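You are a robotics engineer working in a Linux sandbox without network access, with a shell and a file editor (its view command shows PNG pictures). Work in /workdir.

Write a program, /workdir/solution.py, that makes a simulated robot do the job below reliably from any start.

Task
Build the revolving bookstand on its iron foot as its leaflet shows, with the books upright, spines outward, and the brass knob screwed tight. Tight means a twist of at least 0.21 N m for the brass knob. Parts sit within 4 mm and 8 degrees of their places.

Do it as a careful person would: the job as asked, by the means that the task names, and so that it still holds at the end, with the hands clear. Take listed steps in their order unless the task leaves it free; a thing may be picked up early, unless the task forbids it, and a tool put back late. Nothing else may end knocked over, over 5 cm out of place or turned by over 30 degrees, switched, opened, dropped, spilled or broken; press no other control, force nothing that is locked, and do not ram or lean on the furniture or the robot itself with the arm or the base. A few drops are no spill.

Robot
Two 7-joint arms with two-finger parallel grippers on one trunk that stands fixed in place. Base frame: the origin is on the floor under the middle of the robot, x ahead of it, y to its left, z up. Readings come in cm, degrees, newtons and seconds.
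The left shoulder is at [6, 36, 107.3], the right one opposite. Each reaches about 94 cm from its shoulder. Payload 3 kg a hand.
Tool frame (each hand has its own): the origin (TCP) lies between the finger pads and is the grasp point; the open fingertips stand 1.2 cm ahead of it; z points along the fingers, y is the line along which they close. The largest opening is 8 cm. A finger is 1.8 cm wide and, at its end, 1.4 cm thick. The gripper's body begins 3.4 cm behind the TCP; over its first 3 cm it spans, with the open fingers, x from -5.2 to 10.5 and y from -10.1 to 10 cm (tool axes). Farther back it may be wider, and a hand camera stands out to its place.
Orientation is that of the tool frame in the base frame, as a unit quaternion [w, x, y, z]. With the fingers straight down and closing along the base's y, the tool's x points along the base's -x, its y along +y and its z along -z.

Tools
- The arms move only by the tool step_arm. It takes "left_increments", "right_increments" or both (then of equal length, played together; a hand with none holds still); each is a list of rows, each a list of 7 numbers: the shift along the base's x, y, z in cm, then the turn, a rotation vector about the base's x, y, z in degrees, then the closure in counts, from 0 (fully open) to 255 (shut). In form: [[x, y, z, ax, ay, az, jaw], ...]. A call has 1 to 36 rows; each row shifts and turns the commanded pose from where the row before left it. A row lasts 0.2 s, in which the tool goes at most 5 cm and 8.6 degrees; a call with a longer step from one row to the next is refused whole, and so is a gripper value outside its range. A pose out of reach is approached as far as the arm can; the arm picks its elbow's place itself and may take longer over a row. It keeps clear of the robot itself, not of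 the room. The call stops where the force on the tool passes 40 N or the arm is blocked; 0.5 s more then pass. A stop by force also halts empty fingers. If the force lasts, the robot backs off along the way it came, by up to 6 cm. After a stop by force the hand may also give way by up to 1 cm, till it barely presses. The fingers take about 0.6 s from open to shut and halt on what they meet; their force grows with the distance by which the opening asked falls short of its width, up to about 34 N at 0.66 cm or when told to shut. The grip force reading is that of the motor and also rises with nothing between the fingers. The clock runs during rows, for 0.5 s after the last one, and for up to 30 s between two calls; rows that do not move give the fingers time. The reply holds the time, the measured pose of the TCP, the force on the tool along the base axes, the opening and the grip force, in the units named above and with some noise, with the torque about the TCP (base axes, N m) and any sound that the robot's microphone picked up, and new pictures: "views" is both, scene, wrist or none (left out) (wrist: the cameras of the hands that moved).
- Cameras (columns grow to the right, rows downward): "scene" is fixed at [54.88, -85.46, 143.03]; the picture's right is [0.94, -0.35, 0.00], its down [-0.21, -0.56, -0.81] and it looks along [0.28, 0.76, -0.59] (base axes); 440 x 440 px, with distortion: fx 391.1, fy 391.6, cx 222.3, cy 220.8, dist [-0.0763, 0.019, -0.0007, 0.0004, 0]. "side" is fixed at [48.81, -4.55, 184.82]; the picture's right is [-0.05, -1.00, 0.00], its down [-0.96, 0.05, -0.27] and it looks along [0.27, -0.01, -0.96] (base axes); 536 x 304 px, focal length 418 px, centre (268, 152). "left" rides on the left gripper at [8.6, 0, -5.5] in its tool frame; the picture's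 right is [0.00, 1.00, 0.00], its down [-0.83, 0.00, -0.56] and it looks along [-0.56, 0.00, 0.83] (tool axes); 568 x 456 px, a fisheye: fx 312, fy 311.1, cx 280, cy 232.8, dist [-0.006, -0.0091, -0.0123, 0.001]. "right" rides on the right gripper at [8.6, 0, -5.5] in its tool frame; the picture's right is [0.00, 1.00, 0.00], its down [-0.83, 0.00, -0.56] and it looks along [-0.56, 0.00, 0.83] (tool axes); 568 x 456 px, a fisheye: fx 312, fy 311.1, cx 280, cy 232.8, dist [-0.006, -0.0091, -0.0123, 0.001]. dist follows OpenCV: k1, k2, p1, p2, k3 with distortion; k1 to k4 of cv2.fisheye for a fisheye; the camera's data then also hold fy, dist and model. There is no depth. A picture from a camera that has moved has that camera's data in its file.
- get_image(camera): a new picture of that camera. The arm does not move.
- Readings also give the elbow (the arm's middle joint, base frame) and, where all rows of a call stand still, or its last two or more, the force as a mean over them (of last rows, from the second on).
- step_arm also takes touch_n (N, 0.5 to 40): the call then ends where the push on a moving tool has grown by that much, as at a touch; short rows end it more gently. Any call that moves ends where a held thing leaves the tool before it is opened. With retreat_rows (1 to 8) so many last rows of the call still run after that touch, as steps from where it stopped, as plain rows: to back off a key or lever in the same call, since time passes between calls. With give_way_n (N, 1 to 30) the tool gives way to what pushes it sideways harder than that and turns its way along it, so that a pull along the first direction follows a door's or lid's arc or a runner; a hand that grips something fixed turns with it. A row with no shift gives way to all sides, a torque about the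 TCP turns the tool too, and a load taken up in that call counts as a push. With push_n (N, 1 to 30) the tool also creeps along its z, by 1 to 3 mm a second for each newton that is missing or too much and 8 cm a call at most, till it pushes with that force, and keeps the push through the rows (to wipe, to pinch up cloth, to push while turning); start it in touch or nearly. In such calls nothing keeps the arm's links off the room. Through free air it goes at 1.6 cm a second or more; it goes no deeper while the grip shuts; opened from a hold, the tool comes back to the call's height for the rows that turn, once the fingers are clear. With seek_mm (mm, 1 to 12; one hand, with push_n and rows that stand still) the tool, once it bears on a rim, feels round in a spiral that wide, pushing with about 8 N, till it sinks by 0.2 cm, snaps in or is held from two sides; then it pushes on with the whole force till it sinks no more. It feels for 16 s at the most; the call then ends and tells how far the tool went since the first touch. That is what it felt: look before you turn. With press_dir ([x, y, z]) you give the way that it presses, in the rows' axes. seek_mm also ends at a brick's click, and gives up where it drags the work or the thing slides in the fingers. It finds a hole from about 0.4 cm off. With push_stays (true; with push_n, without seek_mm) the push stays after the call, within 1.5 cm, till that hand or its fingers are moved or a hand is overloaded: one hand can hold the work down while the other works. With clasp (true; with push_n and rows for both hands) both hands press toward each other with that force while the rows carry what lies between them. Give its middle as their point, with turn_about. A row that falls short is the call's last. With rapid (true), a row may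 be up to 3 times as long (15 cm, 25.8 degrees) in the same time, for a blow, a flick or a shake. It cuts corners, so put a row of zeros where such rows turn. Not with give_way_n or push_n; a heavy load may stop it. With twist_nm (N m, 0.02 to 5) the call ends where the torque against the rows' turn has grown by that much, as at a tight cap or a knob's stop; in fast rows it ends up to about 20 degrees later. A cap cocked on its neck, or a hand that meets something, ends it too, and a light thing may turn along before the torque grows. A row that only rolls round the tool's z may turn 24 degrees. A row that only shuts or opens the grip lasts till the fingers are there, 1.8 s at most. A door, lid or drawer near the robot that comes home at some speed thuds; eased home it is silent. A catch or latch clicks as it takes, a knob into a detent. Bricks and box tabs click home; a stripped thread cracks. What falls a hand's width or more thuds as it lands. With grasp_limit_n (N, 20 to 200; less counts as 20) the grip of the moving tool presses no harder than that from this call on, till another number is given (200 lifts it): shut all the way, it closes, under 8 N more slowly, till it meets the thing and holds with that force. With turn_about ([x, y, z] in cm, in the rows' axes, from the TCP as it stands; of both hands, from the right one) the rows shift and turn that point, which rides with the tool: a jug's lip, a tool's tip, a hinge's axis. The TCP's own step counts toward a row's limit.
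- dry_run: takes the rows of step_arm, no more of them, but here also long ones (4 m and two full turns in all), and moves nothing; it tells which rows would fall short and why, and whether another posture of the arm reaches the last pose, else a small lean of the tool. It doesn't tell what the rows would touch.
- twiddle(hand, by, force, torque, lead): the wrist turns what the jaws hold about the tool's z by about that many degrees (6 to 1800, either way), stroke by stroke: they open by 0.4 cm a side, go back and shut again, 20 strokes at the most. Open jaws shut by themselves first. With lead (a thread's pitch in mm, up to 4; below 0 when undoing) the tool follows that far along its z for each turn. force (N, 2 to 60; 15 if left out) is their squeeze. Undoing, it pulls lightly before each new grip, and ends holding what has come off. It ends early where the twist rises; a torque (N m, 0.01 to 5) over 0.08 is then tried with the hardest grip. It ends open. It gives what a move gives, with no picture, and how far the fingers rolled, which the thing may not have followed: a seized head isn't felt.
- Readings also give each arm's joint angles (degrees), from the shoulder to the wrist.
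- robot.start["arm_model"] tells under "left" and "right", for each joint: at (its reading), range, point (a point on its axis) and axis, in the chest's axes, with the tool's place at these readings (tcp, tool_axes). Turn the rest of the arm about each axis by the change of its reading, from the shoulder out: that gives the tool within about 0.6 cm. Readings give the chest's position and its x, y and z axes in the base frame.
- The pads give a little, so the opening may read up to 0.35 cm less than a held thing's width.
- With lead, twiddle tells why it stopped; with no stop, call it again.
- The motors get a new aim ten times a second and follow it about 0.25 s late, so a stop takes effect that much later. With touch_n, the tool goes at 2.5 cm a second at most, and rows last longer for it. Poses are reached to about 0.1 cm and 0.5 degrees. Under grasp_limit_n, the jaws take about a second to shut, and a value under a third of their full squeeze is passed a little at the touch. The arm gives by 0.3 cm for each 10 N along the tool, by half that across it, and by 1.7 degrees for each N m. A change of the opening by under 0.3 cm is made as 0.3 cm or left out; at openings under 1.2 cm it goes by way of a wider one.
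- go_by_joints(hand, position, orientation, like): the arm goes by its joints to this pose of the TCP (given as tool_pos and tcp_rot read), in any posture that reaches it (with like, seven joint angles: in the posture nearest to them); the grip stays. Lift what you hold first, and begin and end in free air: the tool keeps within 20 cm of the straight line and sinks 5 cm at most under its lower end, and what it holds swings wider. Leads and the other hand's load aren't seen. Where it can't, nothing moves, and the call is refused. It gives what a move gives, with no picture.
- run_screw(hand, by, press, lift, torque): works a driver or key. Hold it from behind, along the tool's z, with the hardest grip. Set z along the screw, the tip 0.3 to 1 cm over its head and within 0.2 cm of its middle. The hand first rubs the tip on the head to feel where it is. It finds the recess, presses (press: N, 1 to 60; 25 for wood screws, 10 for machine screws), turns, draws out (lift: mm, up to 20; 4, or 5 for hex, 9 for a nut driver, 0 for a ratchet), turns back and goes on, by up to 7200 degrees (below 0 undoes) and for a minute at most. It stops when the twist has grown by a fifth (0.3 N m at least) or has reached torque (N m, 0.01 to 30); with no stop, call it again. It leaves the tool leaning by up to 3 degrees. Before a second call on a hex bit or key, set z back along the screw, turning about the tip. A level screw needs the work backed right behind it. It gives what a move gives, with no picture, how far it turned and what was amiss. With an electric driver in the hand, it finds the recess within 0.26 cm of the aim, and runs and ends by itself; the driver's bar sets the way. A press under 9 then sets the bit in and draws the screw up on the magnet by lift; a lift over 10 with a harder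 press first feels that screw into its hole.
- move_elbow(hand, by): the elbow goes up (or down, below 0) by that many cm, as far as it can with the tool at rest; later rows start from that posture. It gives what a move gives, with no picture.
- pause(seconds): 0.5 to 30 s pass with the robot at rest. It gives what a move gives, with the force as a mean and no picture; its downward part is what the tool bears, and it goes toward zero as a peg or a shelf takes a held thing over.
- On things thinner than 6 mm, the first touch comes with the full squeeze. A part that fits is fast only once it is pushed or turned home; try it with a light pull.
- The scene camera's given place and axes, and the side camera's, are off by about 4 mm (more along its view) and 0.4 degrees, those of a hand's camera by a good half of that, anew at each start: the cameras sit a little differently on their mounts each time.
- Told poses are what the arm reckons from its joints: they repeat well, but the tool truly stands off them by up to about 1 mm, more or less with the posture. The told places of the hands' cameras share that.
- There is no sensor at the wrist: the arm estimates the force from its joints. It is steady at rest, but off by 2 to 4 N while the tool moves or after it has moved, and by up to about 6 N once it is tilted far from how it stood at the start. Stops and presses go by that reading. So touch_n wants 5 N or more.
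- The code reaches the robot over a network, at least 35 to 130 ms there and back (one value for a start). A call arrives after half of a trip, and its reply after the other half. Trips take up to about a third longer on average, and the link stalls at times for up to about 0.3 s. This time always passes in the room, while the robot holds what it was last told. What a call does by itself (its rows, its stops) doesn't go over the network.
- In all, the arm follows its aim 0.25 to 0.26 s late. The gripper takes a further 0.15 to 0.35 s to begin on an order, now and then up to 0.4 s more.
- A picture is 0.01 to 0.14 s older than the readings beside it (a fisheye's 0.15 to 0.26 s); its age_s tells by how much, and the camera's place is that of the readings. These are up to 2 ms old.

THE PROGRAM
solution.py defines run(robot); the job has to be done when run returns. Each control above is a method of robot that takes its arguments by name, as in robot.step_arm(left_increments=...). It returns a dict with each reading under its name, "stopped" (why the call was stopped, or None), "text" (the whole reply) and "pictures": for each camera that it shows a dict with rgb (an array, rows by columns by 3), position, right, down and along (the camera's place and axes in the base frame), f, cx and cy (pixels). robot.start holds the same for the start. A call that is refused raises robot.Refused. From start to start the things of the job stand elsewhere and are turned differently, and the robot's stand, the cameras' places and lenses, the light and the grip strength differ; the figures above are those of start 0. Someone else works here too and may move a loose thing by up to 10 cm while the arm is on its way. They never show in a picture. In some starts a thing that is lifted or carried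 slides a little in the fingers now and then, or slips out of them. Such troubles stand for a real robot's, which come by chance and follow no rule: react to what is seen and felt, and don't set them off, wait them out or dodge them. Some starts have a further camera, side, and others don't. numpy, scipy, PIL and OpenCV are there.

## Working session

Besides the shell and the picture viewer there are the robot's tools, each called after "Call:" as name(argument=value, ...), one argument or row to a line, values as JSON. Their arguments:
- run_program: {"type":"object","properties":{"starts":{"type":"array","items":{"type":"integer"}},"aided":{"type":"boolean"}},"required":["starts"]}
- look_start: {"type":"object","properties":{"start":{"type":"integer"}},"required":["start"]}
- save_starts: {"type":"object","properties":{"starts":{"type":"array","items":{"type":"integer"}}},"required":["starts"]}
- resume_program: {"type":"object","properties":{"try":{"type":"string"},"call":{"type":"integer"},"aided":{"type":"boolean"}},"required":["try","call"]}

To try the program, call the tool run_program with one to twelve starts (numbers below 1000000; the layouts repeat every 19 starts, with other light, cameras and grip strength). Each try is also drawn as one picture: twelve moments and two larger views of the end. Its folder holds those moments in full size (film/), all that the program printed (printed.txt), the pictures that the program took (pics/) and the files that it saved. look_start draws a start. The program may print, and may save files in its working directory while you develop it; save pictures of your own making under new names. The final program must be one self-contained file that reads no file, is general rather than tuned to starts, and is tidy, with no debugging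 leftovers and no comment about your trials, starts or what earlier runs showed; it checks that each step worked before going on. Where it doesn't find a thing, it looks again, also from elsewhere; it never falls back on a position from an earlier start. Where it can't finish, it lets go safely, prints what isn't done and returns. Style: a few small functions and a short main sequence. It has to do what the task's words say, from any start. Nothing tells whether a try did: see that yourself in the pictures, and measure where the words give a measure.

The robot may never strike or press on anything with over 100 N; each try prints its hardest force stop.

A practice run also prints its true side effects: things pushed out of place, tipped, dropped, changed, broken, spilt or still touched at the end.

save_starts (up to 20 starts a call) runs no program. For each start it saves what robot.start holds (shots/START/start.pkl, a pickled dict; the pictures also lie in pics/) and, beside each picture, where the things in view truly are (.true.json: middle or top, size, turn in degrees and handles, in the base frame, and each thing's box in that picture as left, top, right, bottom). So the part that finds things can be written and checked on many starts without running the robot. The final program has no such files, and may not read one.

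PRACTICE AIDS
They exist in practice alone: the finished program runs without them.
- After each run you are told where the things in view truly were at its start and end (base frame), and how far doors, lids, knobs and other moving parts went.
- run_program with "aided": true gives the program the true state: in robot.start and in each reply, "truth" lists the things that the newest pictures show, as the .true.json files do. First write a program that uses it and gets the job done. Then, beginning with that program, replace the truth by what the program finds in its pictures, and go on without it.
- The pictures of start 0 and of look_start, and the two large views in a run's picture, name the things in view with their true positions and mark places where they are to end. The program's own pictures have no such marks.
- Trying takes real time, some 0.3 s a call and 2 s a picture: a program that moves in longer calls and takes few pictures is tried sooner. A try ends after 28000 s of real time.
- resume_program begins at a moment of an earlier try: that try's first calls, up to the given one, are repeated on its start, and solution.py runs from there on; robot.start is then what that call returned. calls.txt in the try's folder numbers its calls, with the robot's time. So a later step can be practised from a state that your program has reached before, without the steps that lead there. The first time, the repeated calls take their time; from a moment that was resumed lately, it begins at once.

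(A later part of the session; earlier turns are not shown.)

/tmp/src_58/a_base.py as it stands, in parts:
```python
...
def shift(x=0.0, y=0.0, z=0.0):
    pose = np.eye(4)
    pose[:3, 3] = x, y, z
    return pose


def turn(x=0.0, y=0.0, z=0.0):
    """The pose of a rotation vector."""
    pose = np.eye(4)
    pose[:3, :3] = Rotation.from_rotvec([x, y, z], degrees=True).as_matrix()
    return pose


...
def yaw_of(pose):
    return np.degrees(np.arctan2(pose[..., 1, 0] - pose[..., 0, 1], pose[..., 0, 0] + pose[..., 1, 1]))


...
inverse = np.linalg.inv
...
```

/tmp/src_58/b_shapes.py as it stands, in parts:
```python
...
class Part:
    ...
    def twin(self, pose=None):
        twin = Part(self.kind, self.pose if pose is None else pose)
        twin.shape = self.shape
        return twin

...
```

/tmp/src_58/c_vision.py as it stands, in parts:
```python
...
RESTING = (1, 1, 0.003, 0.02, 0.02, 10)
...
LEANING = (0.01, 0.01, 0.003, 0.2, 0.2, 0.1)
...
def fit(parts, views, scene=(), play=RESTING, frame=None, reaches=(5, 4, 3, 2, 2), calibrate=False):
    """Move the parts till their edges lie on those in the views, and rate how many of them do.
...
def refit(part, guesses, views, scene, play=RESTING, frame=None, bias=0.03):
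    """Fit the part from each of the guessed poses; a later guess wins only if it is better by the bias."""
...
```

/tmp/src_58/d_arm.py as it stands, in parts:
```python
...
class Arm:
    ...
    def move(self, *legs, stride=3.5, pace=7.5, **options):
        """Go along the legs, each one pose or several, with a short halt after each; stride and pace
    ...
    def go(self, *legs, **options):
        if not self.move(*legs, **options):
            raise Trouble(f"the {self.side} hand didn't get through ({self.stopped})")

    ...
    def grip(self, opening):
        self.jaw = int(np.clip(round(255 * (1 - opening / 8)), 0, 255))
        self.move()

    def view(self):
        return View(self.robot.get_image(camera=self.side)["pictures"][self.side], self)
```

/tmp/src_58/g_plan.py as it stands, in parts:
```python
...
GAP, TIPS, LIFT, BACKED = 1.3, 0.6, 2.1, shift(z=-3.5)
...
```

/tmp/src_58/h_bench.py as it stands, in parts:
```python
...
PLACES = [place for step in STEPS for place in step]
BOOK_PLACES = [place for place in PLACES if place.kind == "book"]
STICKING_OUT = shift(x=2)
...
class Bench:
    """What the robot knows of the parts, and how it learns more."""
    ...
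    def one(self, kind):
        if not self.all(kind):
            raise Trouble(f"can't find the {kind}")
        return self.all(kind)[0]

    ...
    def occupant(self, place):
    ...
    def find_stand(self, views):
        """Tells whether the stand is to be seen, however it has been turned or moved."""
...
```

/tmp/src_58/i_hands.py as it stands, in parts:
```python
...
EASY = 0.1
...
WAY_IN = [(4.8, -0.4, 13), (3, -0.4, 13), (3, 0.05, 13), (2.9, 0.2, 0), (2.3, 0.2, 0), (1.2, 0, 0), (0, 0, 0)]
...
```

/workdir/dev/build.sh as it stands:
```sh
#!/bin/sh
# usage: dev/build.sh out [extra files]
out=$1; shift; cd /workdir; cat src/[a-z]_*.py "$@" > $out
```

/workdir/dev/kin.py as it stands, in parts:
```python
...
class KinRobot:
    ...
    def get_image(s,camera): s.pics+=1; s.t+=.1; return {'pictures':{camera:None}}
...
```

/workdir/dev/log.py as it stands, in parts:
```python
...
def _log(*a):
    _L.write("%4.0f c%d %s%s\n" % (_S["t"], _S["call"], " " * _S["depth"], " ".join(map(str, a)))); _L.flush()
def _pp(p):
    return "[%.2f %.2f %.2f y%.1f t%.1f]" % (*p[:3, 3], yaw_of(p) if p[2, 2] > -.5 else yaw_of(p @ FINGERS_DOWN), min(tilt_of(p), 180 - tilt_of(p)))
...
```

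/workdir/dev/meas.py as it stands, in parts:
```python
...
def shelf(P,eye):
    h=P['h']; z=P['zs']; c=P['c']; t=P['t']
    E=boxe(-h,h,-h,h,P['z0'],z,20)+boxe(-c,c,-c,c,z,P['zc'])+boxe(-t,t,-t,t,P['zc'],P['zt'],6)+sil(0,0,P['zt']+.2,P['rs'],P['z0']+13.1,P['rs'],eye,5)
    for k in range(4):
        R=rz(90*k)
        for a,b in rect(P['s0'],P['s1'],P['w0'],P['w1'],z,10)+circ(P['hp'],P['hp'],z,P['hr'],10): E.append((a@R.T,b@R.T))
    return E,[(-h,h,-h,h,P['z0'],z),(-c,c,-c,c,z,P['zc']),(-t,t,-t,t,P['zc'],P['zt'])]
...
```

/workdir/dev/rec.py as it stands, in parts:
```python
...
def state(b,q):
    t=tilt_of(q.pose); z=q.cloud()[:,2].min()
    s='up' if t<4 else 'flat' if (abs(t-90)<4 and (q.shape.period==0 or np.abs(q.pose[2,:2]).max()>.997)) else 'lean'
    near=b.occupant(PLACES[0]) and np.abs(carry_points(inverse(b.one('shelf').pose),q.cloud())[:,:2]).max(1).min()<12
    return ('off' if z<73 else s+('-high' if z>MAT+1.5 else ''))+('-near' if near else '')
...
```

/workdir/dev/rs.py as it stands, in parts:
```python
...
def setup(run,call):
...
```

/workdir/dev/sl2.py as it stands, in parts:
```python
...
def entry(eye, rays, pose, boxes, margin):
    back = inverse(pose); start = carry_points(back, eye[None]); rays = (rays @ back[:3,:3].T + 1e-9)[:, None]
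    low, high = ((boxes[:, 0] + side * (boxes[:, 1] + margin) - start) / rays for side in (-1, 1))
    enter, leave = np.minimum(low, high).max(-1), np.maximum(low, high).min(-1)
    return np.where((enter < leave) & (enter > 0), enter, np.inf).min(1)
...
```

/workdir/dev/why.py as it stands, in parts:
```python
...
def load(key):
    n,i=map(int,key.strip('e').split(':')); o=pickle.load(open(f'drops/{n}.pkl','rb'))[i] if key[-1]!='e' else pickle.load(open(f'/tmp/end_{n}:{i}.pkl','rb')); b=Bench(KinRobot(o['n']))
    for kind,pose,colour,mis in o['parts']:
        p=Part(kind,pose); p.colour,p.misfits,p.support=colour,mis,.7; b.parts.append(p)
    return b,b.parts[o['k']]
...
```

View /workdir/v/a.png

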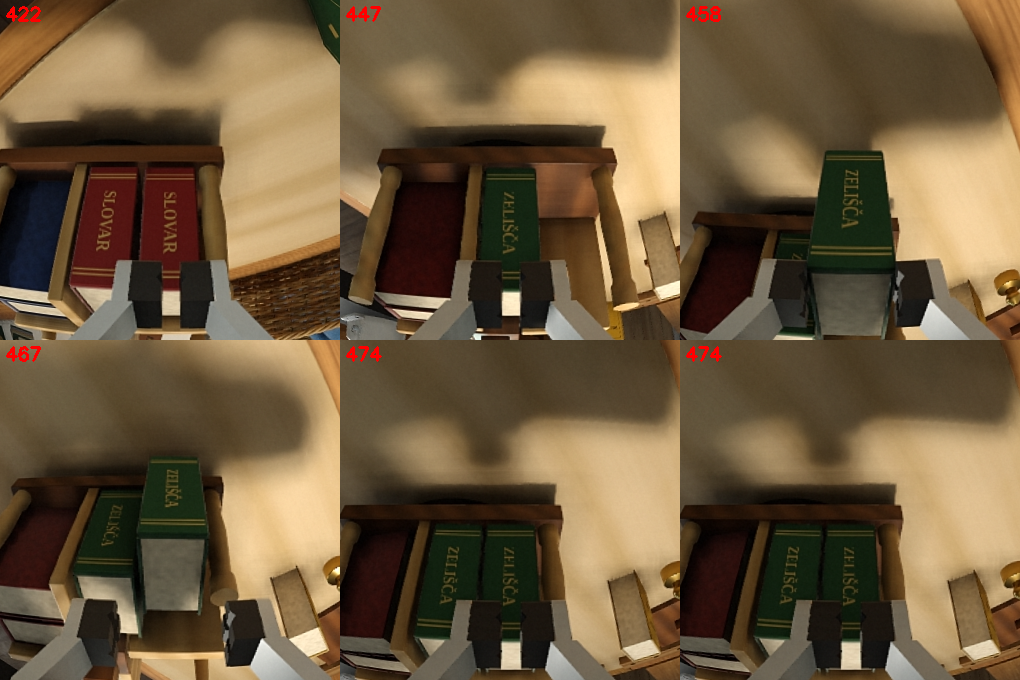

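```bash
cd /workdir/dev; cat rs.py rs1.py; sed -n 1,200p ../src/c_vision.py
```

```text
"""helpers to redo a re-survey: B,V=setup(run,call)"""
from rep import *
def pp(q): return '%s[%.1f %.1f %.1f y%.0f t%.0f]s%.2f'%(q.kind,*q.middle(),yaw_of(q.pose),tilt_of(q.pose),q.support)
def views_of(R,x,B):
    ends=[y['call'] for y in R.snaps if y['call']<x['call'] and y['tag']!='recognise']; lo=max(ends,default=0)
    n=[int(l.split()[3]) for l in open(R.dir+'/log.txt') if ' c%d recognise'%x['call'] in l][-1]
    return [R.view(c,B) for c in R.calls(0,x['call'])[-n:]]
def setup(run,call):
    R=Run(run); recs=[i for i,x in enumerate(R.snaps) if x['tag']=='recognise']
    first=R.snaps[recs[0]]; B0=R.bench(first['call']); E0=views_of(R,first,B0)
    room=Sweep(E0,B0.parts)
    for v in E0: v.explain(B0.parts,7)
    i=next(i for i in recs if R.snaps[i]['call']==call); B=R.bench(R.snaps[i-1]['call']); B.room=room
    for a in B.arms:
        if a.load: B.parts.remove(a.load); a.load=None
    return R,B,views_of(R,R.snaps[i],B)
def show(B,V,parts,n=3,size=300):
    ims=[]
    for q in parts:
        vs=sorted(V,key=lambda v:-(v.shows(q.cloud()[::20],[o for o in B.parts if o is not q]).mean()/length(v.eye-q.middle())))[:n]
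        for v in vs: v.explain([])
        ims+=[overlay(v,[q],B.parts,size) for v in vs]
    cv2.imwrite('/workdir/v/a.png',tile(ims,min(n,4)))
from rs import *
import resource
for a in sys.argv[1:]:
    run,call=a.split(':'); R,B,V=setup(run,int(call)); old=set(map(id,B.parts)); keep=list(B.parts); t=time.time(); ok=B.recognise(V)
    print(a,ok,'%.0fs'%(time.time()-t),*[pp(q) for q in B.parts if id(q) not in old],'MB',resource.getrusage(0).ru_maxrss//1024,flush=True)


# ---------------------------------------------------------------- seeing

def hidden(eye, points, pose, boxes, margin=-0.04):
    """Which points the boxes, given in the frame of pose, hide from the eye."""
    back = inverse(pose)
    start = carry_points(back, eye[None])
    rays = (carry_points(back, points) - start + 1e-9)[:, None]
    low, high = ((boxes[:, 0] + side * (boxes[:, 1] + margin) - start) / rays for side in (-1, 1))
    enter, leave = np.minimum(low, high).max(-1), np.maximum(low, high).min(-1)
    return ((enter < leave) & (enter < 1) & (enter > 0)).any(1)


class View:
    """A picture of a hand's fisheye camera."""

    def __init__(self, picture, arm):
        self.arm, self.hand, self.fingers = arm, arm.pose, hand_boxes(arm.opening)
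        self.focus, self.centre = np.array([picture["f"], picture["fy"]]), np.array([picture["cx"], picture["cy"]])
        self.angles = np.linspace(0, 1.25, 200)
        self.radii = self.angles * np.polyval([*picture["dist"][::-1], 1], self.angles ** 2)
        left, _, right = np.linalg.svd(np.array([picture["right"], picture["down"], picture["along"]]).T)
        self.told = shift(*picture["position"])
        self.told[:3, :3] = left @ right
        smooth = cv2.GaussianBlur(np.float32(picture["rgb"]), (0, 0), 0.7)
        self.rgb = np.uint8(smooth.round())
        self.slopes = [np.int16(cv2.Scharr(smooth, -1, *order, scale=2)) for order in ((1, 0), (0, 1))]
        self.faint = np.int16(128 + 1.6 * cv2.GaussianBlur(smooth.max(2), (0, 0), 3))
        self.explained = np.zeros(self.faint.shape, np.uint8)

    @property
    def camera(self):
        return self.told @ self.arm.mount

    @property
    def eye(self):
        return self.camera[:3, 3]

    def project(self, points):
        local = (points - self.eye) @ self.camera[:3, :3]
        radius = np.interp(np.arctan2(length(local[:, :2]), local[:, 2]), self.angles, self.radii)
        return self.centre + self.focus * unit(local[:, :2]) * radius[:, None]

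    def rays(self, pixels):
        flat = (pixels - self.centre) / self.focus
        angle = np.interp(length(flat), self.radii, self.angles)
        return np.c_[unit(flat) * np.sin(angle)[:, None], np.cos(angle)] @ self.camera[:3, :3].T

    def shows(self, points, parts=()):
        """Which points are in the picture, near enough, and behind neither the hand nor the parts."""
        pixels, eye = self.project(points), self.eye
        shown = ((pixels > 4) & (pixels < np.array(self.rgb.shape[1::-1]) - 5)).all(1)
        shown &= (length((pixels - self.centre) / self.focus) < 1.02) & (length(points - eye) < 55)
        shown[shown] = ~hidden(eye, points[shown], self.hand, self.fingers, 0.08)
        for part in parts:
            if shown.any() and length(np.cross(unit(points[shown] - eye), part.middle() - eye)).min() < part.shape.radius + 2:
                shown[shown] = ~hidden(eye, points[shown], part.pose, part.shape.cores)
        return shown

    def explain(self, parts, width=3):
        """Mark the edges of these parts, so that they don't count for any other."""
        self.explained[:] = 0
        for index, _, points, tangents, weights in visible_edges(parts, [self], ()):
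            ends = [self.project(carry_points(parts[index].pose, points + side * weights[:, None] * tangents))
                    for side in (-0.6, 0.6)]
            cv2.polylines(self.explained, np.int32(np.round(np.stack(ends, 1))), False, 1, width)

    def unexplained(self, pixels):
        return self.explained[tuple(np.round(pixels).astype(int).T[::-1])] == 0

    def edge_pixels(self):
        """The pixels on edges, but for the hand's, and the picture's slope at each."""
        slope_x, slope_y = (np.int16(slope / self.faint[..., None] * 16) for slope in self.slopes)
        rows, columns = np.nonzero(cv2.Canny(slope_x, slope_y, 6, 12, L2gradient=True))
        pixels, slopes = np.c_[columns, rows], np.stack([slope_x[rows, columns], slope_y[rows, columns]], -1) / 16
        keep = self.shows(self.eye + 25 * self.rays(pixels))
        return pixels[keep], slopes[np.arange(len(rows)), length(slopes).argmax(1)][keep]

    def white(self):
        """The colour of the pale mat in this light."""
        spots = np.insert(GRID[40:140:5, 80:340:5], 2, MAT, axis=2).reshape(-1, 3)
        colours = self.colours(spots[self.shows(spots)])
        colours = colours[(colours.max(1) < 250) & (colours.max(1) > 60)]
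        if len(colours) < 20:
            return np.ones(3)
        colours /= colours.mean(1, keepdims=True)
        return np.median(colours[colours[:, 2] >= np.median(colours[:, 2])], 0)

    def colours(self, points):
        return self.sample(self.rgb, self.project(points)[:, None])[:, 0] if len(points) else np.zeros((0, 3))

    @staticmethod
    def sample(image, pixels):
        return np.float32(cv2.remap(image, np.float32(pixels), None, cv2.INTER_CUBIC, borderMode=cv2.BORDER_REPLICATE))

    def find_edges(self, points, tangents, reach):
        """Seek each edge within reach pixels: normals, offsets along them, pixel sizes, clearness from 0 to 1."""
        normals = unit(np.cross(points - self.eye, tangents))
        pixels = self.project(points)
        along = unit(self.project(points + 0.01 * tangents) - pixels)
        across = along[:, ::-1] * [1, -1]
        size = 0.01 / dot(self.project(points + 0.01 * normals) - pixels, across)
        steps = np.arange(-reach - 1, reach + 2)
        line = pixels[:, None] + steps[:, None] * across[:, None]
        slopes = np.stack([sum(self.sample(slope, line + k * along[:, None]) for k in (-1.5, 0, 1.5)) / 3
                           for slope in self.slopes], -1)
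        strength, skew = (length(dot(slopes, way[:, None, None])) for way in (across, along))
        clear = np.clip((strength - skew) / self.sample(self.faint, pixels[:, None]), 0, None)[:, 1:-1] ** 2
        before, here, after = strength[:, :-2], strength[:, 1:-1], strength[:, 2:]
        clear = clear / (1 + clear) * (here > before) * (here >= after)
        offsets = steps[1:-1] + (before - after) / np.minimum(2 * (before + after - 2 * here), -1e-6)
        best = np.arange(len(points)), np.argmax(clear / (1 + (offsets / (0.7 * reach)) ** 2), 1)
        return normals, np.where(clear[best] > 0, offsets[best], 0) * size, np.abs(size), clear[best]


# How far a part may have shifted and turned, along and about x, y and z.
RESTING = (1, 1, 0.003, 0.02, 0.02, 10)
LOOSE = (1, 1, 1, 10, 10, 10)
SEATED = (0.3, 0.3, 0.003, 0.02, 0.02, 0.3)
LEANING = (0.01, 0.01, 0.003, 0.2, 0.2, 0.1)
MOUNT_PLAY = (0.1, 0.1, 0.2, 0.15, 0.15, 0.15)


def stiffness_of(play, pose, frame):
    """What holds a pose where it is, if it has that play along the frame's axes and about its origin."""
    change = np.eye(6)
    if frame is not None:
        change[:3, 3:] = np.radians(np.cross(np.eye(3), frame[:3, 3] - pose[:3, 3]).T)
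        change = linalg.block_diag(frame[:3, :3].T, frame[:3, :3].T) @ change
    return change.T / np.square(play) @ change


def balanced(found, total):
    """The share of the edges that was found, as a geometric mean over their directions: a part isn't
    borne out by one long line that happens to run along it."""
    share, prior = np.trace(found) / (np.trace(total) + 2), 0.03 * np.trace(total) + 0.5
    return np.cbrt(np.linalg.det(found + prior * share * np.eye(3)) / np.linalg.det(total + prior * np.eye(3)))


def fit(parts, views, scene=(), play=RESTING, frame=None, reaches=(5, 4, 3, 2, 2), calibrate=False):
    """Move the parts till their edges lie on those in the views, and rate how many of them do.

    With calibrate the cameras' mounts are fitted too."""
    arms = list({view.arm.side: view.arm for view in views}.values()) if calibrate else []
    starts = [part.pose for part in parts] + [np.eye(4)] * len(arms)
    stiffness = linalg.block_diag(*[stiffness_of(play, part.pose, frame) for part in parts],
                                  *[stiffness_of(MOUNT_PLAY, arm.mount, None) for arm in arms])
    for step, reach in enumerate(reaches):
        if step in (0, len(reaches) - 2):
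            seen = visible_edges(parts, views, scene)
        now = [part.pose for part in parts] + [arm.mount for arm in arms]
        matrix, pull = stiffness.copy(), stiffness @ np.concatenate(list(map(step_between, now, starts)))
        found, total = np.zeros((2, len(parts), 3, 3))
        for index, view, points, tangents, weights in seen:
            pose = parts[index].pose
            points = carry_points(pose, points)
            normals, offsets, size, clear = view.find_edges(points, tangents @ pose[:3, :3].T, reach)
            slopes, slots = np.c_[normals, np.radians(np.cross(points - pose[:3, 3], normals))], 6 * index + np.arange(6)
            if calibrate:
                told = view.told[:3, :3]
                slopes = np.c_[slopes, -normals @ told, -np.radians(np.cross(points - view.eye, normals)) @ told]
                slots = np.r_[slots, 6 * (len(parts) + arms.index(view.arm)) + np.arange(6)]
            trust = weights * clear / (0.5 * size) ** 2 / (1 + (offsets / (0.3 * reach * size)) ** 2)
            matrix[np.ix_(slots, slots)] += slopes.T * trust @ slopes
            pull[slots] += slopes.T * trust @ offsets
            found[index] += tangents.T * weights * clear * np.exp(-(offsets / (size + 0.04)) ** 2) @ tangents
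            total[index] += tangents.T * weights @ tangents
        steps = np.linalg.solve(matrix, pull).reshape(-1, 6)
        for index, part in enumerate(parts):
            if not part.shape.period:
                steps[index, 3:] -= part.pose[:3, 2] * (part.pose[:3, 2] @ steps[index, 3:])
            part.pose = nudged(part.pose, steps[index])
            part.support, part.seen = balanced(found[index], total[index]), np.trace(total[index])
        for arm, change in zip(arms, steps[len(parts):]):
            arm.mount = nudged(arm.mount, change)


def refit(part, guesses, views, scene, play=RESTING, frame=None, bias=0.03):
    """Fit the part from each of the guessed poses; a later guess wins only if it is better by the bias."""
    trials = [part.twin(pose) for pose in guesses]
    for trial in trials:
        fit([trial], views, [other for other in scene if other is not part], play, frame)
    best = max(trials, key=lambda trial: trial.support + bias * (trial is trials[0]))
    part.pose, part.support, part.seen = best.pose, best.support, best.seen


def visible_edges(parts, views, scene):
    """For each part and view, the edges to be seen, in the part's own frame."""
    seen = []
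    for (index, part), view in itertools.product(enumerate(parts), views):
        points, tangents, weights = part.shape.outline(part.pose, view.eye)
        shown = view.shows(points, dict.fromkeys([*parts, *scene]))
        shown[shown] = view.unexplained(view.project(points[shown]))
        if shown.any():
            back = inverse(part.pose)
            seen.append((index, view, carry_points(back, points[shown]), tangents[shown] @ back[:3, :3].T, weights[shown]))
    return seen
```

```bash
cd /workdir/dev; cat rep.py | head -40; ls ../keep | tr '\n' ' '; cat > fin.py <<'EOF'
"""fin.py RUN...: true final errors of placed parts (aided runs)"""
import pickle,glob,sys,numpy as np
def rot(a): a=np.radians(a); return np.array([[np.cos(a),-np.sin(a)],[np.sin(a),np.cos(a)]])
def errs(T):
    g=lambda k:[x for x in T if k in x['name']]
    sh=g('shelf')
    if not sh or len(g('post'))<2: return None
    c=np.array(sh[0]['centre'][:2]); P=np.array([x['centre'][:2] for x in g('post')])
    if len(P)==4: c=(c+P.sum(0))/5
    y=sh[0]['yaw']; y+=np.mean([(np.degrees(np.arctan2(*(p-c)[::-1]))-y)%90-45 for p in P])
    out=[]
    for x in g('book'):
        k=round((x['yaw']-90-y)/90); a=y+90*k; u,w=rot(-a)@(np.array(x['centre'][:2])-c)
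        out.append((x['name'][0],u-4.45,w+(1.08 if w>-2.6 else 4.2),x['yaw']-90-a,w<-2.6))
    return out
if __name__=='__main__':
  for r in sys.argv[1:]:
    for d in sorted(glob.glob(f'/workdir/keep/{r}_*')):
        try: S=pickle.load(open(d+'/state.pkl','rb'))
        except Exception: continue
        Ts=[T for c,T in (S['truths'] or [])[-30:] if any('shelf' in x['name'] for x in T)]
        if not Ts: continue
        e=errs(max(Ts,key=len))
        if e and max(abs(x[1]) for x in e)<2: print(d[-12:],' '.join('%s%s%+.2f%+.2f%+.0f'%(x[0],'io'[int(x[4])],*x[1:4]) for x in sorted(e,key=lambda x:(x[0],x[4]))),'max %.2f'%max(np.hypot(x[1],x[2]) for x in e))
EOF
python3 fin.py 054 055 056 058
```

```text
"""replay helpers: R=Run('023'); R.view(call); R.bench(call)"""
from off import *
class Run:
    def __init__(s,name):
        s.dir=(sorted(glob.glob(f'/workdir/keep/{name}*'))+sorted(glob.glob(f'/workdir/runs/{name}*')))[0]; d=pickle.load(open(s.dir+'/state.pkl','rb')); s.snaps,s.pics,s.truths=d['snaps'],d['pics'],d.get('truths')
    def snap(s,call): return [x for x in s.snaps if x['call']<=call][-1]
    def bench(s,call):
        x=s.snap(call); B=Bench(FakeRobot)
        for k,p,c,sup,m in x['parts']:
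            q=Part(k,p); q.colour,q.support,q.misfits=c,sup,m.copy(); B.parts.append(q)
            if c: q.shape=BOUND_BOOK
        for a in B.arms:
            d=x['arms'][a.side]; a.mount,a.pose,a.aim,a.opening,a.hold=d['mount'],d['pose'],d['pose'],d['opening'],d['hold']; a.load=None if d['load'] is None else B.parts[d['load']]
        return B
    def view(s,call,B):
        p=next(p for p in s.pics if p['call']==call); a=next(a for a in B.arms if a.side==p['side']); a.pose,a.opening=p['hand']
        F=sorted((f for f in glob.glob(s.dir+'/pics/*.png') if '/000_' not in f and 'scene' not in f),key=lambda f:int(os.path.basename(f).split('_')[0]))
        f=F[len(F)-len(s.pics)+[q['call'] for q in s.pics].index(call)]; assert p['side'] in f
        return View(loadpic(f),a)
    def offset(s): return 0
    def calls(s,a,b): return [p['call'] for p in s.pics if a<=p['call']<=b]
def tile(ims,cols):
    ims=[i for i in ims if i is not None]; h=max(i.shape[0] for i in ims); w=max(i.shape[1] for i in ims)
    ims=[np.pad(i,((0,h-i.shape[0]),(0,w-i.shape[1]),(0,0))) for i in ims]+[np.zeros((h,w,3),np.uint8)]*(-len(ims)%cols)
    return np.vstack([np.hstack(ims[i:i+cols]) for i in range(0,len(ims),cols)])
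if __name__=='__main__':
    R=Run(sys.argv[1]); ims=[]; kinds=sys.argv[2].split(',')
    for c in map(int,sys.argv[3:]):
        B=R.bench(c); v=R.view(c,B); parts=[q for q in B.parts if q.kind in kinds or ('load' in kinds and q is v.arm.load) or ('all' in kinds and q.kind not in('table','mat'))]
        im=overlay(v,parts,B.parts,568,whole=True) if 'zoom' not in kinds else overlay(v,parts,B.parts,500)
        if im is not None: cv2.putText(im,str(c),(5,20),0,.7,(0,255,255),2); ims.append(im)
    cv2.imwrite('/workdir/v/a.png',tile(ims,2 if len(ims)<5 else 3))
023_start19 026_start1 026_start19 027_start19 028_start19 033_start19 034_start77 034_start78 034_start79 034_start80 042_start77 045_start77 050_start77 050_start78 050_start79 050_start80 051_start78 051_start80 051_start81 051_start82 051_start83 051_start84 052_start77 054_start85 054_start86 054_start87 054_start88 054_start89 054_start90 055_start90 055_start91 055_start92 055_start93 055_start94 055_start95 056_start100 056_start101 056_start102 056_start103 056_start104 056_start105 056_start96 056_start97 056_start98 056_start99 058_start100 058_start101 058_start103 058_start106 058_start99 /054_start85 bi-0.03+0.10+0 bo-0.00-0.04+1 ri+0.04+0.08+1 ro+0.07-0.05+0 yi-0.16+0.03+2 yo+0.08+0.11+3 max 0.16
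/054_start87 bi+0.04+0.15+1 bo-0.06-0.01-0 ri-0.18+0.09-0 ro-0.21-0.01+1 yi-0.04-0.05+1 yo-0.06-0.15-0 max 0.21
/054_start88 bi-0.08+0.06+0 bo+0.00-0.09+0 ri-0.07+0.14+0 ro-0.20+0.08+0 yi-0.02+0.05+0 yo-0.01-0.01+0 max 0.22
/054_start89 bi-0.15+0.03-0 bo-0.02+0.01-0 ri+0.02+0.09-0 ro+0.03-0.12-0 yi-0.10+0.03+2 yo+0.07-0.07-0 max 0.15
/055_start90 bi+0.05+0.10+0 bo-0.02-0.05+0 ri+0.05+0.10+0 ro+0.06-0.00+0 yi-0.09+0.14+0 yo-0.11-0.10+0 max 0.16
/055_start91 bi-0.14+0.18+2 bo-0.10+0.11+0 ri-0.12+0.11+1 ro-0.15-0.02+0 yi-0.07+0.21+2 yo-0.16+0.17+0 max 0.23
/055_start92 bi-0.07+0.13-0 bo-0.22-0.13-0 ri-0.21+0.09+1 ro+0.03-0.04+1 yi+0.00+0.13+1 yo+0.05+0.11+1 max 0.26
/055_start93 bi-0.17+0.09-0 bo+0.02-0.04-0 ri-0.07+0.11-0 ro-0.16-0.03-0 yi-0.11+0.26+1 yo+0.07+0.27+2 max 0.28
/055_start94 bi-0.01+0.07+2 bo+0.01-0.00+0 ri+0.00+0.12-1 ro-0.10-0.14+0 yi-0.20+0.11+0 yo-0.24+0.12+0 max 0.27
/055_start95 bi-0.07+0.00+1 bo-0.12-0.02+0 ri-0.03+0.22+3 ro-0.05-0.02+0 yi-0.27+0.17+0 yo-0.21-0.01-1 max 0.32
056_start102 bi-0.03+0.11-0 bo+0.06+0.05-0 ri-0.02+0.18-0 ro-0.11+0.04-1 yi-0.10+0.12+1 yo-0.05-0.07-0 max 0.18
056_start104 bi-0.01+0.15+1 bo-0.01-0.05-0 ri+0.04+0.06+1 ro-0.03-0.07+1 yi+0.07+0.06+2 yo+0.07+0.00-0 max 0.15
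056_start105 bi-0.07+0.04-1 bo-0.04-0.08-1 ri-0.09+0.22-1 ro-0.15+0.04+0 yi+0.00+0.19+0 yo-0.14-0.05+0 max 0.24
/056_start96 bi+0.00+0.04+2 bo-0.09-0.01+1 ri-0.01+0.08-0 ro-0.06-0.07+1 yi-0.03+0.02+1 yo-0.08-0.12+1 max 0.14
/056_start97 bi-0.04+0.11+1 bo-0.01-0.03+1 ri-0.07+0.11+1 ro-0.05-0.17+1 yi+0.03+0.15+2 yo-0.00+0.08-0 max 0.18
/056_start98 bi+0.02+0.08+0 bo-0.02-0.00+0 ri-0.06+0.07+0 ro+0.03-0.16+0 yi-0.04+0.09+2 yo-0.07+0.00+0 max 0.17
058_start100 bi-0.00+0.20+2 bo-0.10+0.12-0 ri-0.06+0.03-0 ro-0.17-0.19-0 yi+0.02+0.17-0 yo-0.01+0.01-0 max 0.25
058_start101 bi+0.02+0.05+1 bo+0.02-0.08-0 ri-0.05+0.10-0 ro+0.09-0.18-0 yi+0.05+0.05+1 yo-0.09-0.08-0 max 0.21
058_start103 bi+0.02+0.12+1 bo+0.03+0.16+2 ri+0.44+0.12+3 ro+0.24-0.23+12 yi+0.01+0.04-0 yo-0.03-0.20-0 max 0.46
058_start106 bi-0.02+0.16+0 bo-0.05+0.03+0 ri-0.10+0.10+0 ro-0.08-0.11+0 yi-0.10+0.10+0 yo+0.01-0.05+0 max 0.16
/058_start99 bi-0.11+0.12+2 bo-0.03-0.00+0 ri-0.11+0.09+0 ro-0.03-0.03+0 yi+0.06+0.09+1 yo-0.12+0.16+0 max 0.20
```

```bash
cd /workdir/dev; cat > pt.py <<'EOF'
from rs import *
import re
for run in sys.argv[1:]:
    d=glob.glob(f'/workdir/keep/{run}*')[0]
    calls=[int(l.split()[1][1:]) for l in open(d+'/log.txt') if 'placed 17' in l]
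    if not calls: continue
    R,B,V=setup(run,calls[0]); B.find_stand(V); sh=B.one('shelf'); out=[]
    for pl in PLACES[1:-2]:
        q=B.occupant(pl); others=[o for o in B.parts if o is not q]; seat=sh.pose@pl.pose
        s=q.twin(); fit([s],V,others,LEANING); l=q.twin()
        if q.kind=='book':
            refit(l,[seat@shift(x)@turn(z=a) for x in (0,.4,.8) for a in (0,-9,9)],V,others,RESTING)
            r=inverse(seat)@l.pose; out.append('%s %.2f/%.2f %+.2f%+.2f%+.0f'%(q.colour[0],s.support,l.support,r[0,3],r[1,3],yaw_of(r)))
    print(run[-8:],' | '.join(out),flush=True)
EOF
export OMP_NUM_THREADS=1; python3 pt.py 058_start103 058_start100 058_start101 058_start99 055_start95 055_start93 055_start94 055_start91 | sed 's/0\././g'
```

```text
start103 b .63/.64 +.01+.08+0 | b .62/.60 +.02+.11-0 | r .43/.63 +.41+.01+3 | r .41/.68 +.26-.20+11 | g .67/.66 -.05+.02-1 | g .67/.67 -.02-.05+0 | y .65/.67 -.08-.02+1 | y .67/.69 -.01-.12+1
start100 b .56/.60 -.01+.10+1 | b .55/.58 -.08+.12-1 | r .62/.60 -.03-.01+1 | r .58/.61 -.15-.09+0 | g .58/.64 -.09+.08+2 | g .62/.63 -.05+.01-0 | y .57/.58 -.06+.02+0 | y .56/.57 -.06-.05+0
start101 b .63/.64 +.00+.05+1 | b .67/.67 +.02-.04+1 | r .60/.61 -.03+.08-0 | r .53/.55 -.02-.14-1 | g .57/.58 +.04-.02+0 | g .60/.61 +.04-.12+1 | y .66/.67 +.03+.02+0 | y .63/.64 +.02-.05+0
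_start99 b .53/.63 -.10+.06+2 | b .60/.62 -.06+.10-0 | r .55/.56 -.10+.00-0 | r .61/.61 -.04-.00+0 | g .58/.62 -.13+.01+1 | g .63/.63 -.04-.08-0 | y .59/.63 +.04+.02+2 | y .63/.64 -.10+.09+1
_start95 b .58/.58 -.02+.03+2 | b .62/.65 -.14+.03+0 | r .55/.57 -.10-.04+1 | r .59/.59 -.09-.00-0 | g .66/.66 -.07-.04+2 | g .63/.66 -.15-.05+1 | y .59/.63 -.11+.05+1 | y .62/.64 -.09+.02-1
_start93 b .61/.60 -.11+.00+0 | b .63/.63 -.02-.00-0 | r .60/.63 -.09+.06+0 | r .61/.61 -.11-.02-0 | g .61/.62 -.13-.02+1 | g .59/.61 -.14+.01+0 | y .56/.62 -.15+.05+1 | y .61/.61 -.04+.06-0
_start94 b .55/.59 -.01+.00+2 | b .67/.68 -.03+.01+1 | r .66/.66 +.00+.08-1 | r .61/.62 -.08-.09-0 | g .57/.64 -.03+.05+2 | g .62/.64 -.13+.08+1 | y .60/.63 -.10+.02+1 | y .63/.64 -.08+.11-0
_start91 b .49/.52 -.06+.02+5 | b .56/.59 -.09+.12+0 | r .54/.57 -.09+.00+2 | r .52/.51 -.10+.00-1 | g .60/.62 -.08-.01+2 | g .61/.63 -.09+.01+1 | y .52/.61 -.05+.11+2 | y .56/.60 -.10+.14-0
```

```bash
cd /workdir/dev; cat res.py watch.py; for f in ../keep/05[4568]_*/log.txt; do awk -v f=$f '/follow/{w=$4" "$5" "$6" "$7; seen=0} /look_at_load/{s=$0; sub(/.*dhold \[ */,"",s); split(s,a," +"); if (a[3]>0.15&&!seen){seen=1; print substr(f,9,13),$2,w,s}}' $f; done | sed 's/  */ /g' | cut -c1-110
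```

```text
"""python3 res.py RUN call [addon.py] -> builds solution.py that restores the bench state of that moment"""
import sys,base64,subprocess
from rep import *
R=Run(sys.argv[1]); x=R.snap(int(sys.argv[2])); print('state of',x['tag'],x['call'])
st=dict(parts=[(k,p.tolist(),c,float(s),m.tolist()) for k,p,c,s,m in x['parts']],arms={s:dict(mount=d['mount'].tolist(),hold=None if d['hold'] is None else d['hold'].tolist(),load=d['load']) for s,d in x['arms'].items()})
model=json.loads(json.dumps(FakeRobot.start['arm_model'],default=lambda o:o.tolist()))
open('/tmp/_res.py','w').write('''
_ARM_MODEL = %r
_STATE = %r
_init0 = Bench.__init__
def _restore(B, robot):
    _init0(B, robot); B.surveyed = True
    for k, p, c, s, m in _STATE["parts"]:
        q = Part(k, np.array(p)); q.colour, q.support, q.misfits = c, s, np.array(m); B.parts.append(q)
        if c: q.shape = BOUND_BOOK
    for a in B.arms:
        d = _STATE["arms"][a.side]; a.mount = np.array(d["mount"]); a.jaw = int(np.clip(round(255 * (1 - a.opening / 8)), 0, 255))
        if d["load"] is not None:
            a.load, a.hold, a.jaw = B.parts[d["load"]], np.array(d["hold"]), 255; a.source = a.load.pose; a.load.pose = a.pose @ a.hold; _S["hold0"] = a.hold
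    if "_fix" in globals(): _fix(B)
Bench.__init__ = _restore
'''%(model,st))
subprocess.run(['/workdir/dev/build.sh','solution.py','dev/log.py','/tmp/_res.py',*['dev/'+a for a in sys.argv[3:]]])
# ---- DEV: truth after each move near the stand (aided only); logs changes
_W = {"last": None}
def _watch(r, tag):
    T = r.get_image(camera="scene")["truth"]
    sh = [x for x in T if 'shelf' in x['name']]
    if not sh: return
    sh = sh[0]; c, a = np.array(sh['centre']), np.radians([v for k, v in sh.items() if 'turn' in k or 'yaw' in k][0]); out = []
    for x in T:
        d = np.array(x['centre']) - c; n = x['name']; nominal = (6.6, -6.6, 82.1) if 'post' in n else (4.48, 1.1, 82.0) if 'divider' in n else None
        if nominal and np.hypot(*d[:2]) < 11:
            q = np.round((np.arctan2(d[1], d[0]) - a + (.78 if 'post' in n else 0)) / (np.pi / 2)) * np.pi / 2 + a
            e = np.array([d[0] * np.cos(q) + d[1] * np.sin(q), -d[0] * np.sin(q) + d[1] * np.cos(q), x['centre'][2]]) - nominal
            if length(e) > 0.22: out.append(n[0] + str(np.round(e, 1)))
        if 'book' in n and np.hypot(*d[:2]) < 7.2 and abs(x['centre'][2] - 82.1) < .15:
            y = np.radians([v for k, v in x.items() if 'turn' in k or 'yaw' in k][0] - 90); q = a + np.round((y - a) / (np.pi / 2)) * np.pi / 2
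            u, w = d[0] * np.cos(q) + d[1] * np.sin(q), -d[0] * np.sin(q) + d[1] * np.cos(q)
            if u < 6 and np.hypot(u - 4.45, min(abs(w + 1.08), abs(w + 4.2))) > .25: out.append('%s(%.1f %.1f %.0f)' % (n[0].upper(), u, w, wrap(np.degrees(y - q))))
    now = (np.round(np.degrees(a)), len(out), round(c[2], 1))
    if now != _W["last"]: _log("  W", tag, c, now[0], *out)
    _W["last"] = now
_getattr0 = _Robot.__getattr__
def _getattr(s, name):
    call = _getattr0(s, name)
    if name != "step_arm": return call
    def g(**k):
        rep = call(**k); side = "left" if "left_increments" in k else "right"; p = np.array(rep[side + "_tool_pos"]); b = _S["bench"]
        if b.occupant(PLACES[0]) and p[2] < 93 and length(p[:2] - b.one("shelf").pose[:2, 3]) < 13: _watch(s.r, "%s F%s" % (p, rep[side + "_ft_force"]))
        if "heard: thud" in rep["text"] and globals().get("_STOP_AT_THUD", 1): raise _Stop()
        return rep
    return g
_Robot.__getattr__ = _getattr
054_start89/l c289 left divider PLACE cost 0.19 -0.03 0.16 0.65 0.16 0.24]
054_start89/l c351 left divider PLACE cost 0.22 -0.17 0.31 1.3 1.02 0.03]
055_start91/l c69 left red book ASIDE -0.31 0.02 0.26 0.3 -0.85 0.38]
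055_start91/l c123 left red book ASIDE -0.77 -0.02 1.18 0.39 -5.5 0.09]
055_start94/l c160 right red book ASIDE -0.44 -0.04 0.51 0.17 -3.97 -0.82]
055_start94/l c165 follow the right hand -0.21 -0.07 1.25 0.41 -2.98 -0.92]
055_start94/l c313 left divider PLACE cost -0.37 0.04 0.61 0.38 -3.36 1.13]
055_start94/l c706 left blue book PLACE 0.05 0.08 0.19 -0.22 -1.19 -0.84]
055_start94/l c871 right yellow book PLACE -0.51 0.1 0.39 -0.29 -5.71 0.33]
055_start94/l c952 right yellow book ASIDE -0.2 0.05 0.67 -0.07 -0.47 0.12]
055_start95/l c316 left divider PLACE cost 0.08 -0.24 0.41 1.36 -0.36 0.44]
056_start100/ c116 left shelf PLACE cost 0.01 -0.04 0.6 0.03 0.06 0.09]
056_start102/ c75 right foot ASIDE cost 0.64 0.03 0.54 0. 7.81 0.01]
056_start103/ c243 left divider PLACE cost 0.15 0.12 0.5 -0.54 0.89 0.29]
056_start105/ c96 right foot ASIDE cost 0.61 0.01 0.77 -0.07 8.76 -0.03]
056_start96/l c653 right post PLACE cost 0.01 0.02 0.2 -0. -0.03 -0. ]
056_start98/l c257 left divider PLACE cost 0.13 0.04 0.3 -0.15 0.63 0.14]
056_start99/l c132 right red book ASIDE -0.43 0. 1.55 0.06 0.14 0.13]
058_start100/ c523 right post PLACE cost 0.02 -0.01 0.5 0.05 0.12 -0. ]
058_start103/ c456 left green book PLACE 0.01 0.08 1.69 -0.73 -0.33 0.35]
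058_start99/l c37 left red book ASIDE 0.05 -0. 0.17 0.04 0.69 -0.36]
058_start99/l c298 right post PLACE cost -0.04 0.05 0.2 -0.12 -0.15 -0. ]
058_start99/l c687 right knob PLACE cost 0.19 0.02 2.04 0.52 0.11 -0.01]
```

```bash
cd /workdir/dev; cat > x7.py <<'EOF'
def dev_run(robot):
    bench = Bench(robot); arm = bench.arms[0]; shelf, corner = bench.one("shelf"), shift(-2.73, 1.48)
    place = BOOK_PLACES[5]; seat = place.pose @ STICKING_OUT
    way = seat @ np.array([corner @ shift(x, y, place.entry[2]) @ turn(z=yaw) for x, y, yaw in WAY_IN]) @ inverse(corner)
    hands = shelf.pose @ way @ inverse(arm.hold)
    def tell(tag):
        v = arm.view(); look = arm.load
        T = robot.get_image(camera="scene")["truth"]
        g = bench.occupant(BOOK_PLACES[4]).twin(); fit([g], [v], [p for p in bench.parts if p is not bench.occupant(BOOK_PLACES[4])])
        _log(tag, _pp(arm.pose), [(x["centre"], x["yaw"]) for x in T if "red min" in x["name"] or "shelf" in x["name"]], _pp(inverse(shelf.pose @ BOOK_PLACES[4].pose) @ g.pose))
    _S["verbose"] = 1
    tell("start")
    for i in range(1, 7):
        arm.move(hands[i], stride=0.3, pace=2.5, touch_n=8); tell(i)
    arm.move(shift(z=0.12 - place.entry[2]) @ hands[-1], stride=EASY); tell("down")
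    w, arm.load = arm.opening, None
    arm.grip(w + GAP / 2); tell("open")
    arm.go(arm.aim @ BACKED, stride=1.5); tell("back")
EOF
python3 res.py 058_start103 462 x7.py
```

```text
state of steer 462
```

Call:
resume_program(
  try="058_start103",
  call=462,
  aided=true,
)

```text
start 103: the program crashed; ended at 842 s after 2 calls; force stops 0; side effects: case book green is still touched; picture: runs/059_start103/film.png
truly, at the start (base frame, cm): iron foot middle [82.9, -2.7, 77.4], turned 99.0 degrees; turning shelf middle [80.4, 15.3, 81.6], turned -87.0 degrees; divider panel middle [72.7, 29.7, 79.8], turned -89.0 degrees; divider panel middle [77.0, 29.8, 79.8], turned -89.0 degrees; divider panel middle [81.3, 29.9, 79.8], turned -89.0 degrees; divider panel middle [85.6, 29.9, 79.8], turned -89.0 degrees; corner post middle [73.9, -41.8, 80.1], turned -89.0 degrees; corner post middle [78.2, -41.7, 80.1], turned -89.0 degrees; corner post middle [82.5, -41.6, 80.1], turned -89.0 degrees; corner post middle [86.8, -41.6, 80.1], turned -89.0 degrees; red miniature book middle [68.1, 13.9, 78.7], turned -145.0 degrees; red miniature book middle [70.7, -33.2, 78.7], turned -117.0 degrees; blue miniature book middle [64.4, -23.0, 78.7], turned -14.0 degrees; blue miniature book middle [65.7, 29.1, 78.7], turned -69.0 degrees; yellow miniature book middle [60.0, -0.6, 78.7], turned 60.0 degrees; yellow miniature book middle [65.6, -40.9, 78.7], turned 52.0 degrees
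truly, at the end (base frame, cm): iron foot middle [69.2, -2.0, 77.4], turned -82.0 degrees; turning shelf middle [69.2, -2.0, 83.6], turned 57.0 degrees; divider panel middle [70.6, 2.3, 82.0], turned 58.0 degrees; divider panel middle [73.5, -3.5, 82.0], turned 148.0 degrees; divider panel middle [64.9, -0.6, 82.0], turned 148.0 degrees; divider panel middle [67.7, -6.4, 82.0], turned -123.0 degrees; corner post middle [71.2, -11.2, 82.1], turned -121.0 degrees; corner post middle [60.1, -4.1, 82.1], turned 163.0 degrees; corner post middle [67.2, 7.1, 82.1], turned -47.0 degrees; corner post middle [78.3, 0.0, 82.1], turned -77.0 degrees; red miniature book middle [67.8, 3.9, 82.1], turned -123.0 degrees; red miniature book middle [66.0, 1.1, 82.1], turned -122.0 degrees; blue miniature book middle [66.0, -5.2, 82.1], turned -32.0 degrees; blue miniature book middle [63.2, -3.6, 82.1], turned -32.0 degrees; yellow miniature book middle [79.8, -16.2, 78.7], turned 0.0 degrees; yellow miniature book middle [65.6, -40.9, 78.7], turned 52.0 degrees
Traceback (most recent call last):
  File "solution.py", line 2013, in run
    try: (globals().get("dev_run") or _run)(_Robot(robot))
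         ~~~~~~~~~~~~~~~~~~~~~~~~~~~~~~~~~~^^^^^^^^^^^^^^^
  File "solution.py", line 2046, in dev_run
    tell("start")
    ~~~~^^^^^^^^^
  File "solution.py", line 2042, in tell
    T = robot.get_image(camera="scene")["truth"]
        ~~~~~~~~~~~~~~~^^^^^^^^^^^^^^^^
  File "solution.py", line 1946, in call
    _S["pic"] += 1; _S.setdefault("pics", []).append(dict(call=_S["call"], side=k["camera"], hand={a.side: (a.pose, a.opening) for a in _S["bench"].arms}[k["camera"]]))
                                                                                                  ~~~~~~~~~~~~~~~~~~~~~~~~~~~~~~~~~~~~~~~~~~~~~~~~~~~~~~~^^^^^^^^^^^^^
KeyError: 'scene'
```

```bash
cd /workdir/dev; sed -i 's/robot.get_image(camera="scene")/robot.r.get_image(camera="scene")/' x7.py; python3 res.py 058_start103 462 x7.py
```

```text
state of steer 462
```

Call:
resume_program(
  try="058_start103",
  call=462,
  aided=true,
)

```text
start 103: the program ran to its end; ended at 859 s after 29 calls; force stops 0; side effects: none; picture: runs/060_start103/film.png
truly, at the start (base frame, cm): iron foot middle [82.9, -2.7, 77.4], turned 99.0 degrees; turning shelf middle [80.4, 15.3, 81.6], turned -87.0 degrees; divider panel middle [72.7, 29.7, 79.8], turned -89.0 degrees; divider panel middle [77.0, 29.8, 79.8], turned -89.0 degrees; divider panel middle [81.3, 29.9, 79.8], turned -89.0 degrees; divider panel middle [85.6, 29.9, 79.8], turned -89.0 degrees; corner post middle [73.9, -41.8, 80.1], turned -89.0 degrees; corner post middle [78.2, -41.7, 80.1], turned -89.0 degrees; corner post middle [82.5, -41.6, 80.1], turned -89.0 degrees; corner post middle [86.8, -41.6, 80.1], turned -89.0 degrees; red miniature book middle [68.1, 13.9, 78.7], turned -145.0 degrees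; red miniature book middle [70.7, -33.2, 78.7], turned -117.0 degrees; blue miniature book middle [64.4, -23.0, 78.7], turned -14.0 degrees; blue miniature book middle [65.7, 29.1, 78.7], turned -69.0 degrees; yellow miniature book middle [60.0, -0.6, 78.7], turned 60.0 degrees; yellow miniature book middle [65.6, -40.9, 78.7], turned 52.0 degrees
truly, at the end (base frame, cm): iron foot middle [69.2, -2.0, 77.4], turned -82.0 degrees; turning shelf middle [69.2, -2.0, 83.6], turned 57.0 degrees; divider panel middle [70.6, 2.3, 82.0], turned 58.0 degrees; divider panel middle [73.5, -3.5, 82.0], turned 148.0 degrees; divider panel middle [64.9, -0.6, 82.0], turned 148.0 degrees; divider panel middle [67.7, -6.4, 82.0], turned -123.0 degrees; corner post middle [71.2, -11.2, 82.1], turned -121.0 degrees; corner post middle [60.1, -4.1, 82.1], turned 163.0 degrees; corner post middle [67.2, 7.1, 82.1], turned -47.0 degrees; corner post middle [78.3, 0.0, 82.1], turned -77.0 degrees; red miniature book middle [67.8, 3.9, 82.1], turned -123.0 degrees; red miniature book middle [66.0, 1.1, 82.1], turned -122.0 degrees; blue miniature book middle [66.0, -5.2, 82.1], turned -32.0 degrees; blue miniature book middle [63.2, -3.6, 82.1], turned -32.0 degrees; yellow miniature book middle [79.8, -16.2, 78.7], turned 0.0 degrees; yellow miniature book middle [65.6, -40.9, 78.7], turned 52.0 degrees
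```

```bash
cd /workdir; sed 's/  */ /g' runs/060_start103/log.txt | cut -c1-220
```

```text
 0 c1 start [79.63 7.75 87.61 y-110.0 t1.1] [([69.2, -2.0, 83.6], 57.0), ([67.8, 3.9, 82.1], -123.0), ([66.0, 1.1, 82.1], -122.0)] [-0.01 0.09 0.00 y-0.3 t0.0]
 844 c2 * l 8 [78.61, 6.12, 87.64] F [-0.2, 2.3, -1.8] o 2.92
 844 c3 1 [78.61 6.12 87.64 y-109.5 t0.6] [([69.2, -2.0, 83.6], 57.0), ([67.8, 3.9, 82.1], -123.0), ([66.0, 1.1, 82.1], -122.0)] [0.05 0.08 0.00 y-0.2 t0.0]
 846 c4 * l 3 [78.19, 6.4, 87.61] F [0.9, 4.0, -2.3] o 2.92
 846 c5 2 [78.19 6.40 87.61 y-109.5 t0.7] [([69.2, -2.0, 83.6], 57.0), ([67.8, 3.9, 82.1], -123.0), ([66.0, 1.1, 82.1], -122.0)] [0.01 0.11 0.00 y-0.3 t0.0]
 848 c6 * l 7 [78.94, 5.69, 87.65] F [1.1, 1.7, -3.7] o 2.92
 848 c7 3 [78.94 5.69 87.65 y-122.0 t0.8] [([69.2, -2.0, 83.6], 57.0), ([67.8, 3.9, 82.1], -123.0), ([66.0, 1.1, 82.1], -122.0)] [0.00 0.05 0.00 y-1.2 t0.0]
 850 c8 * l 3 [78.64, 5.16, 87.68] F [-0.1, 2.0, -2.4] o 2.92
 850 c9 4 [78.64 5.16 87.68 y-122.5 t0.7] [([69.2, -2.0, 83.6], 57.0), ([67.8, 3.9, 82.1], -123.0), ([66.0, 1.1, 82.1], -122.0)] [0.05 0.06 0.00 y-0.6 t0.0]
 851 c10 * l 5 [78.23, 4.05, 87.63] F [-1.1, 1.9, -2.1] o 2.92
 851 c11 5 [78.23 4.05 87.63 y-122.5 t0.7] [([69.2, -2.0, 83.6], 57.0), ([67.8, 3.9, 82.1], -123.0), ([66.0, 1.1, 82.1], -122.0)] [0.01 0.07 -0.00 y0.3 t0.0]
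 853 c12 * l 6 [77.57, 3.09, 87.67] F [-0.4, 2.8, -1.7] o 2.92
 853 c13 6 [77.57 3.09 87.67 y-122.4 t0.7] [([69.2, -2.0, 83.6], 57.0), ([67.8, 3.9, 82.1], -123.0), ([66.0, 1.1, 82.1], -122.0)] [-0.09 0.01 -0.00 y1.5 t0.0]
 856 c14 * l 7 [77.53, 3.04, 87.04] F [-1.6, 0.9, -0.5] o 2.92
 856 c15 down [77.53 3.04 87.04 y-122.5 t0.7] [([69.2, -2.0, 83.6], 57.0), ([67.8, 3.9, 82.1], -123.0), ([66.0, 1.1, 82.1], -122.0)] [0.02 0.07 -0.00 y0.2 t0.0]
 857 c16 * l 2 [77.54, 3.04, 87.06] F [-1.7, 0.9, 0.3] o 3.61
 857 c17 open [77.54 3.04 87.06 y-122.5 t0.7] [([69.2, -2.0, 83.6], 57.0), ([67.8, 3.9, 82.1], -123.0), ([66.0, 1.1, 82.1], -122.0)] [0.04 0.05 0.00 y-0.4 t0.0]
 859 c18 * l 4 [77.64, 3.12, 90.59] F [-1.3, 1.8, -0.7] o 3.61
 859 c19 back [77.64 3.12 90.59 y-122.5 t0.7] [([69.2, -2.0, 83.6], 57.0), ([67.8, 3.9, 82.1], -123.0), ([66.0, 1.1, 82.1], -122.0)] [0.03 0.06 0.00 y-0.3 t0.0]
 859 c19 END cpu 1 pics 10
```

```bash
cd /workdir; cat > solution.py <<'EOF'
def run(robot):
    print(robot.start["text"][:900].replace("\n", " | "))
    robot.get_image(camera="left")
EOF
```

```text
(no output)
```

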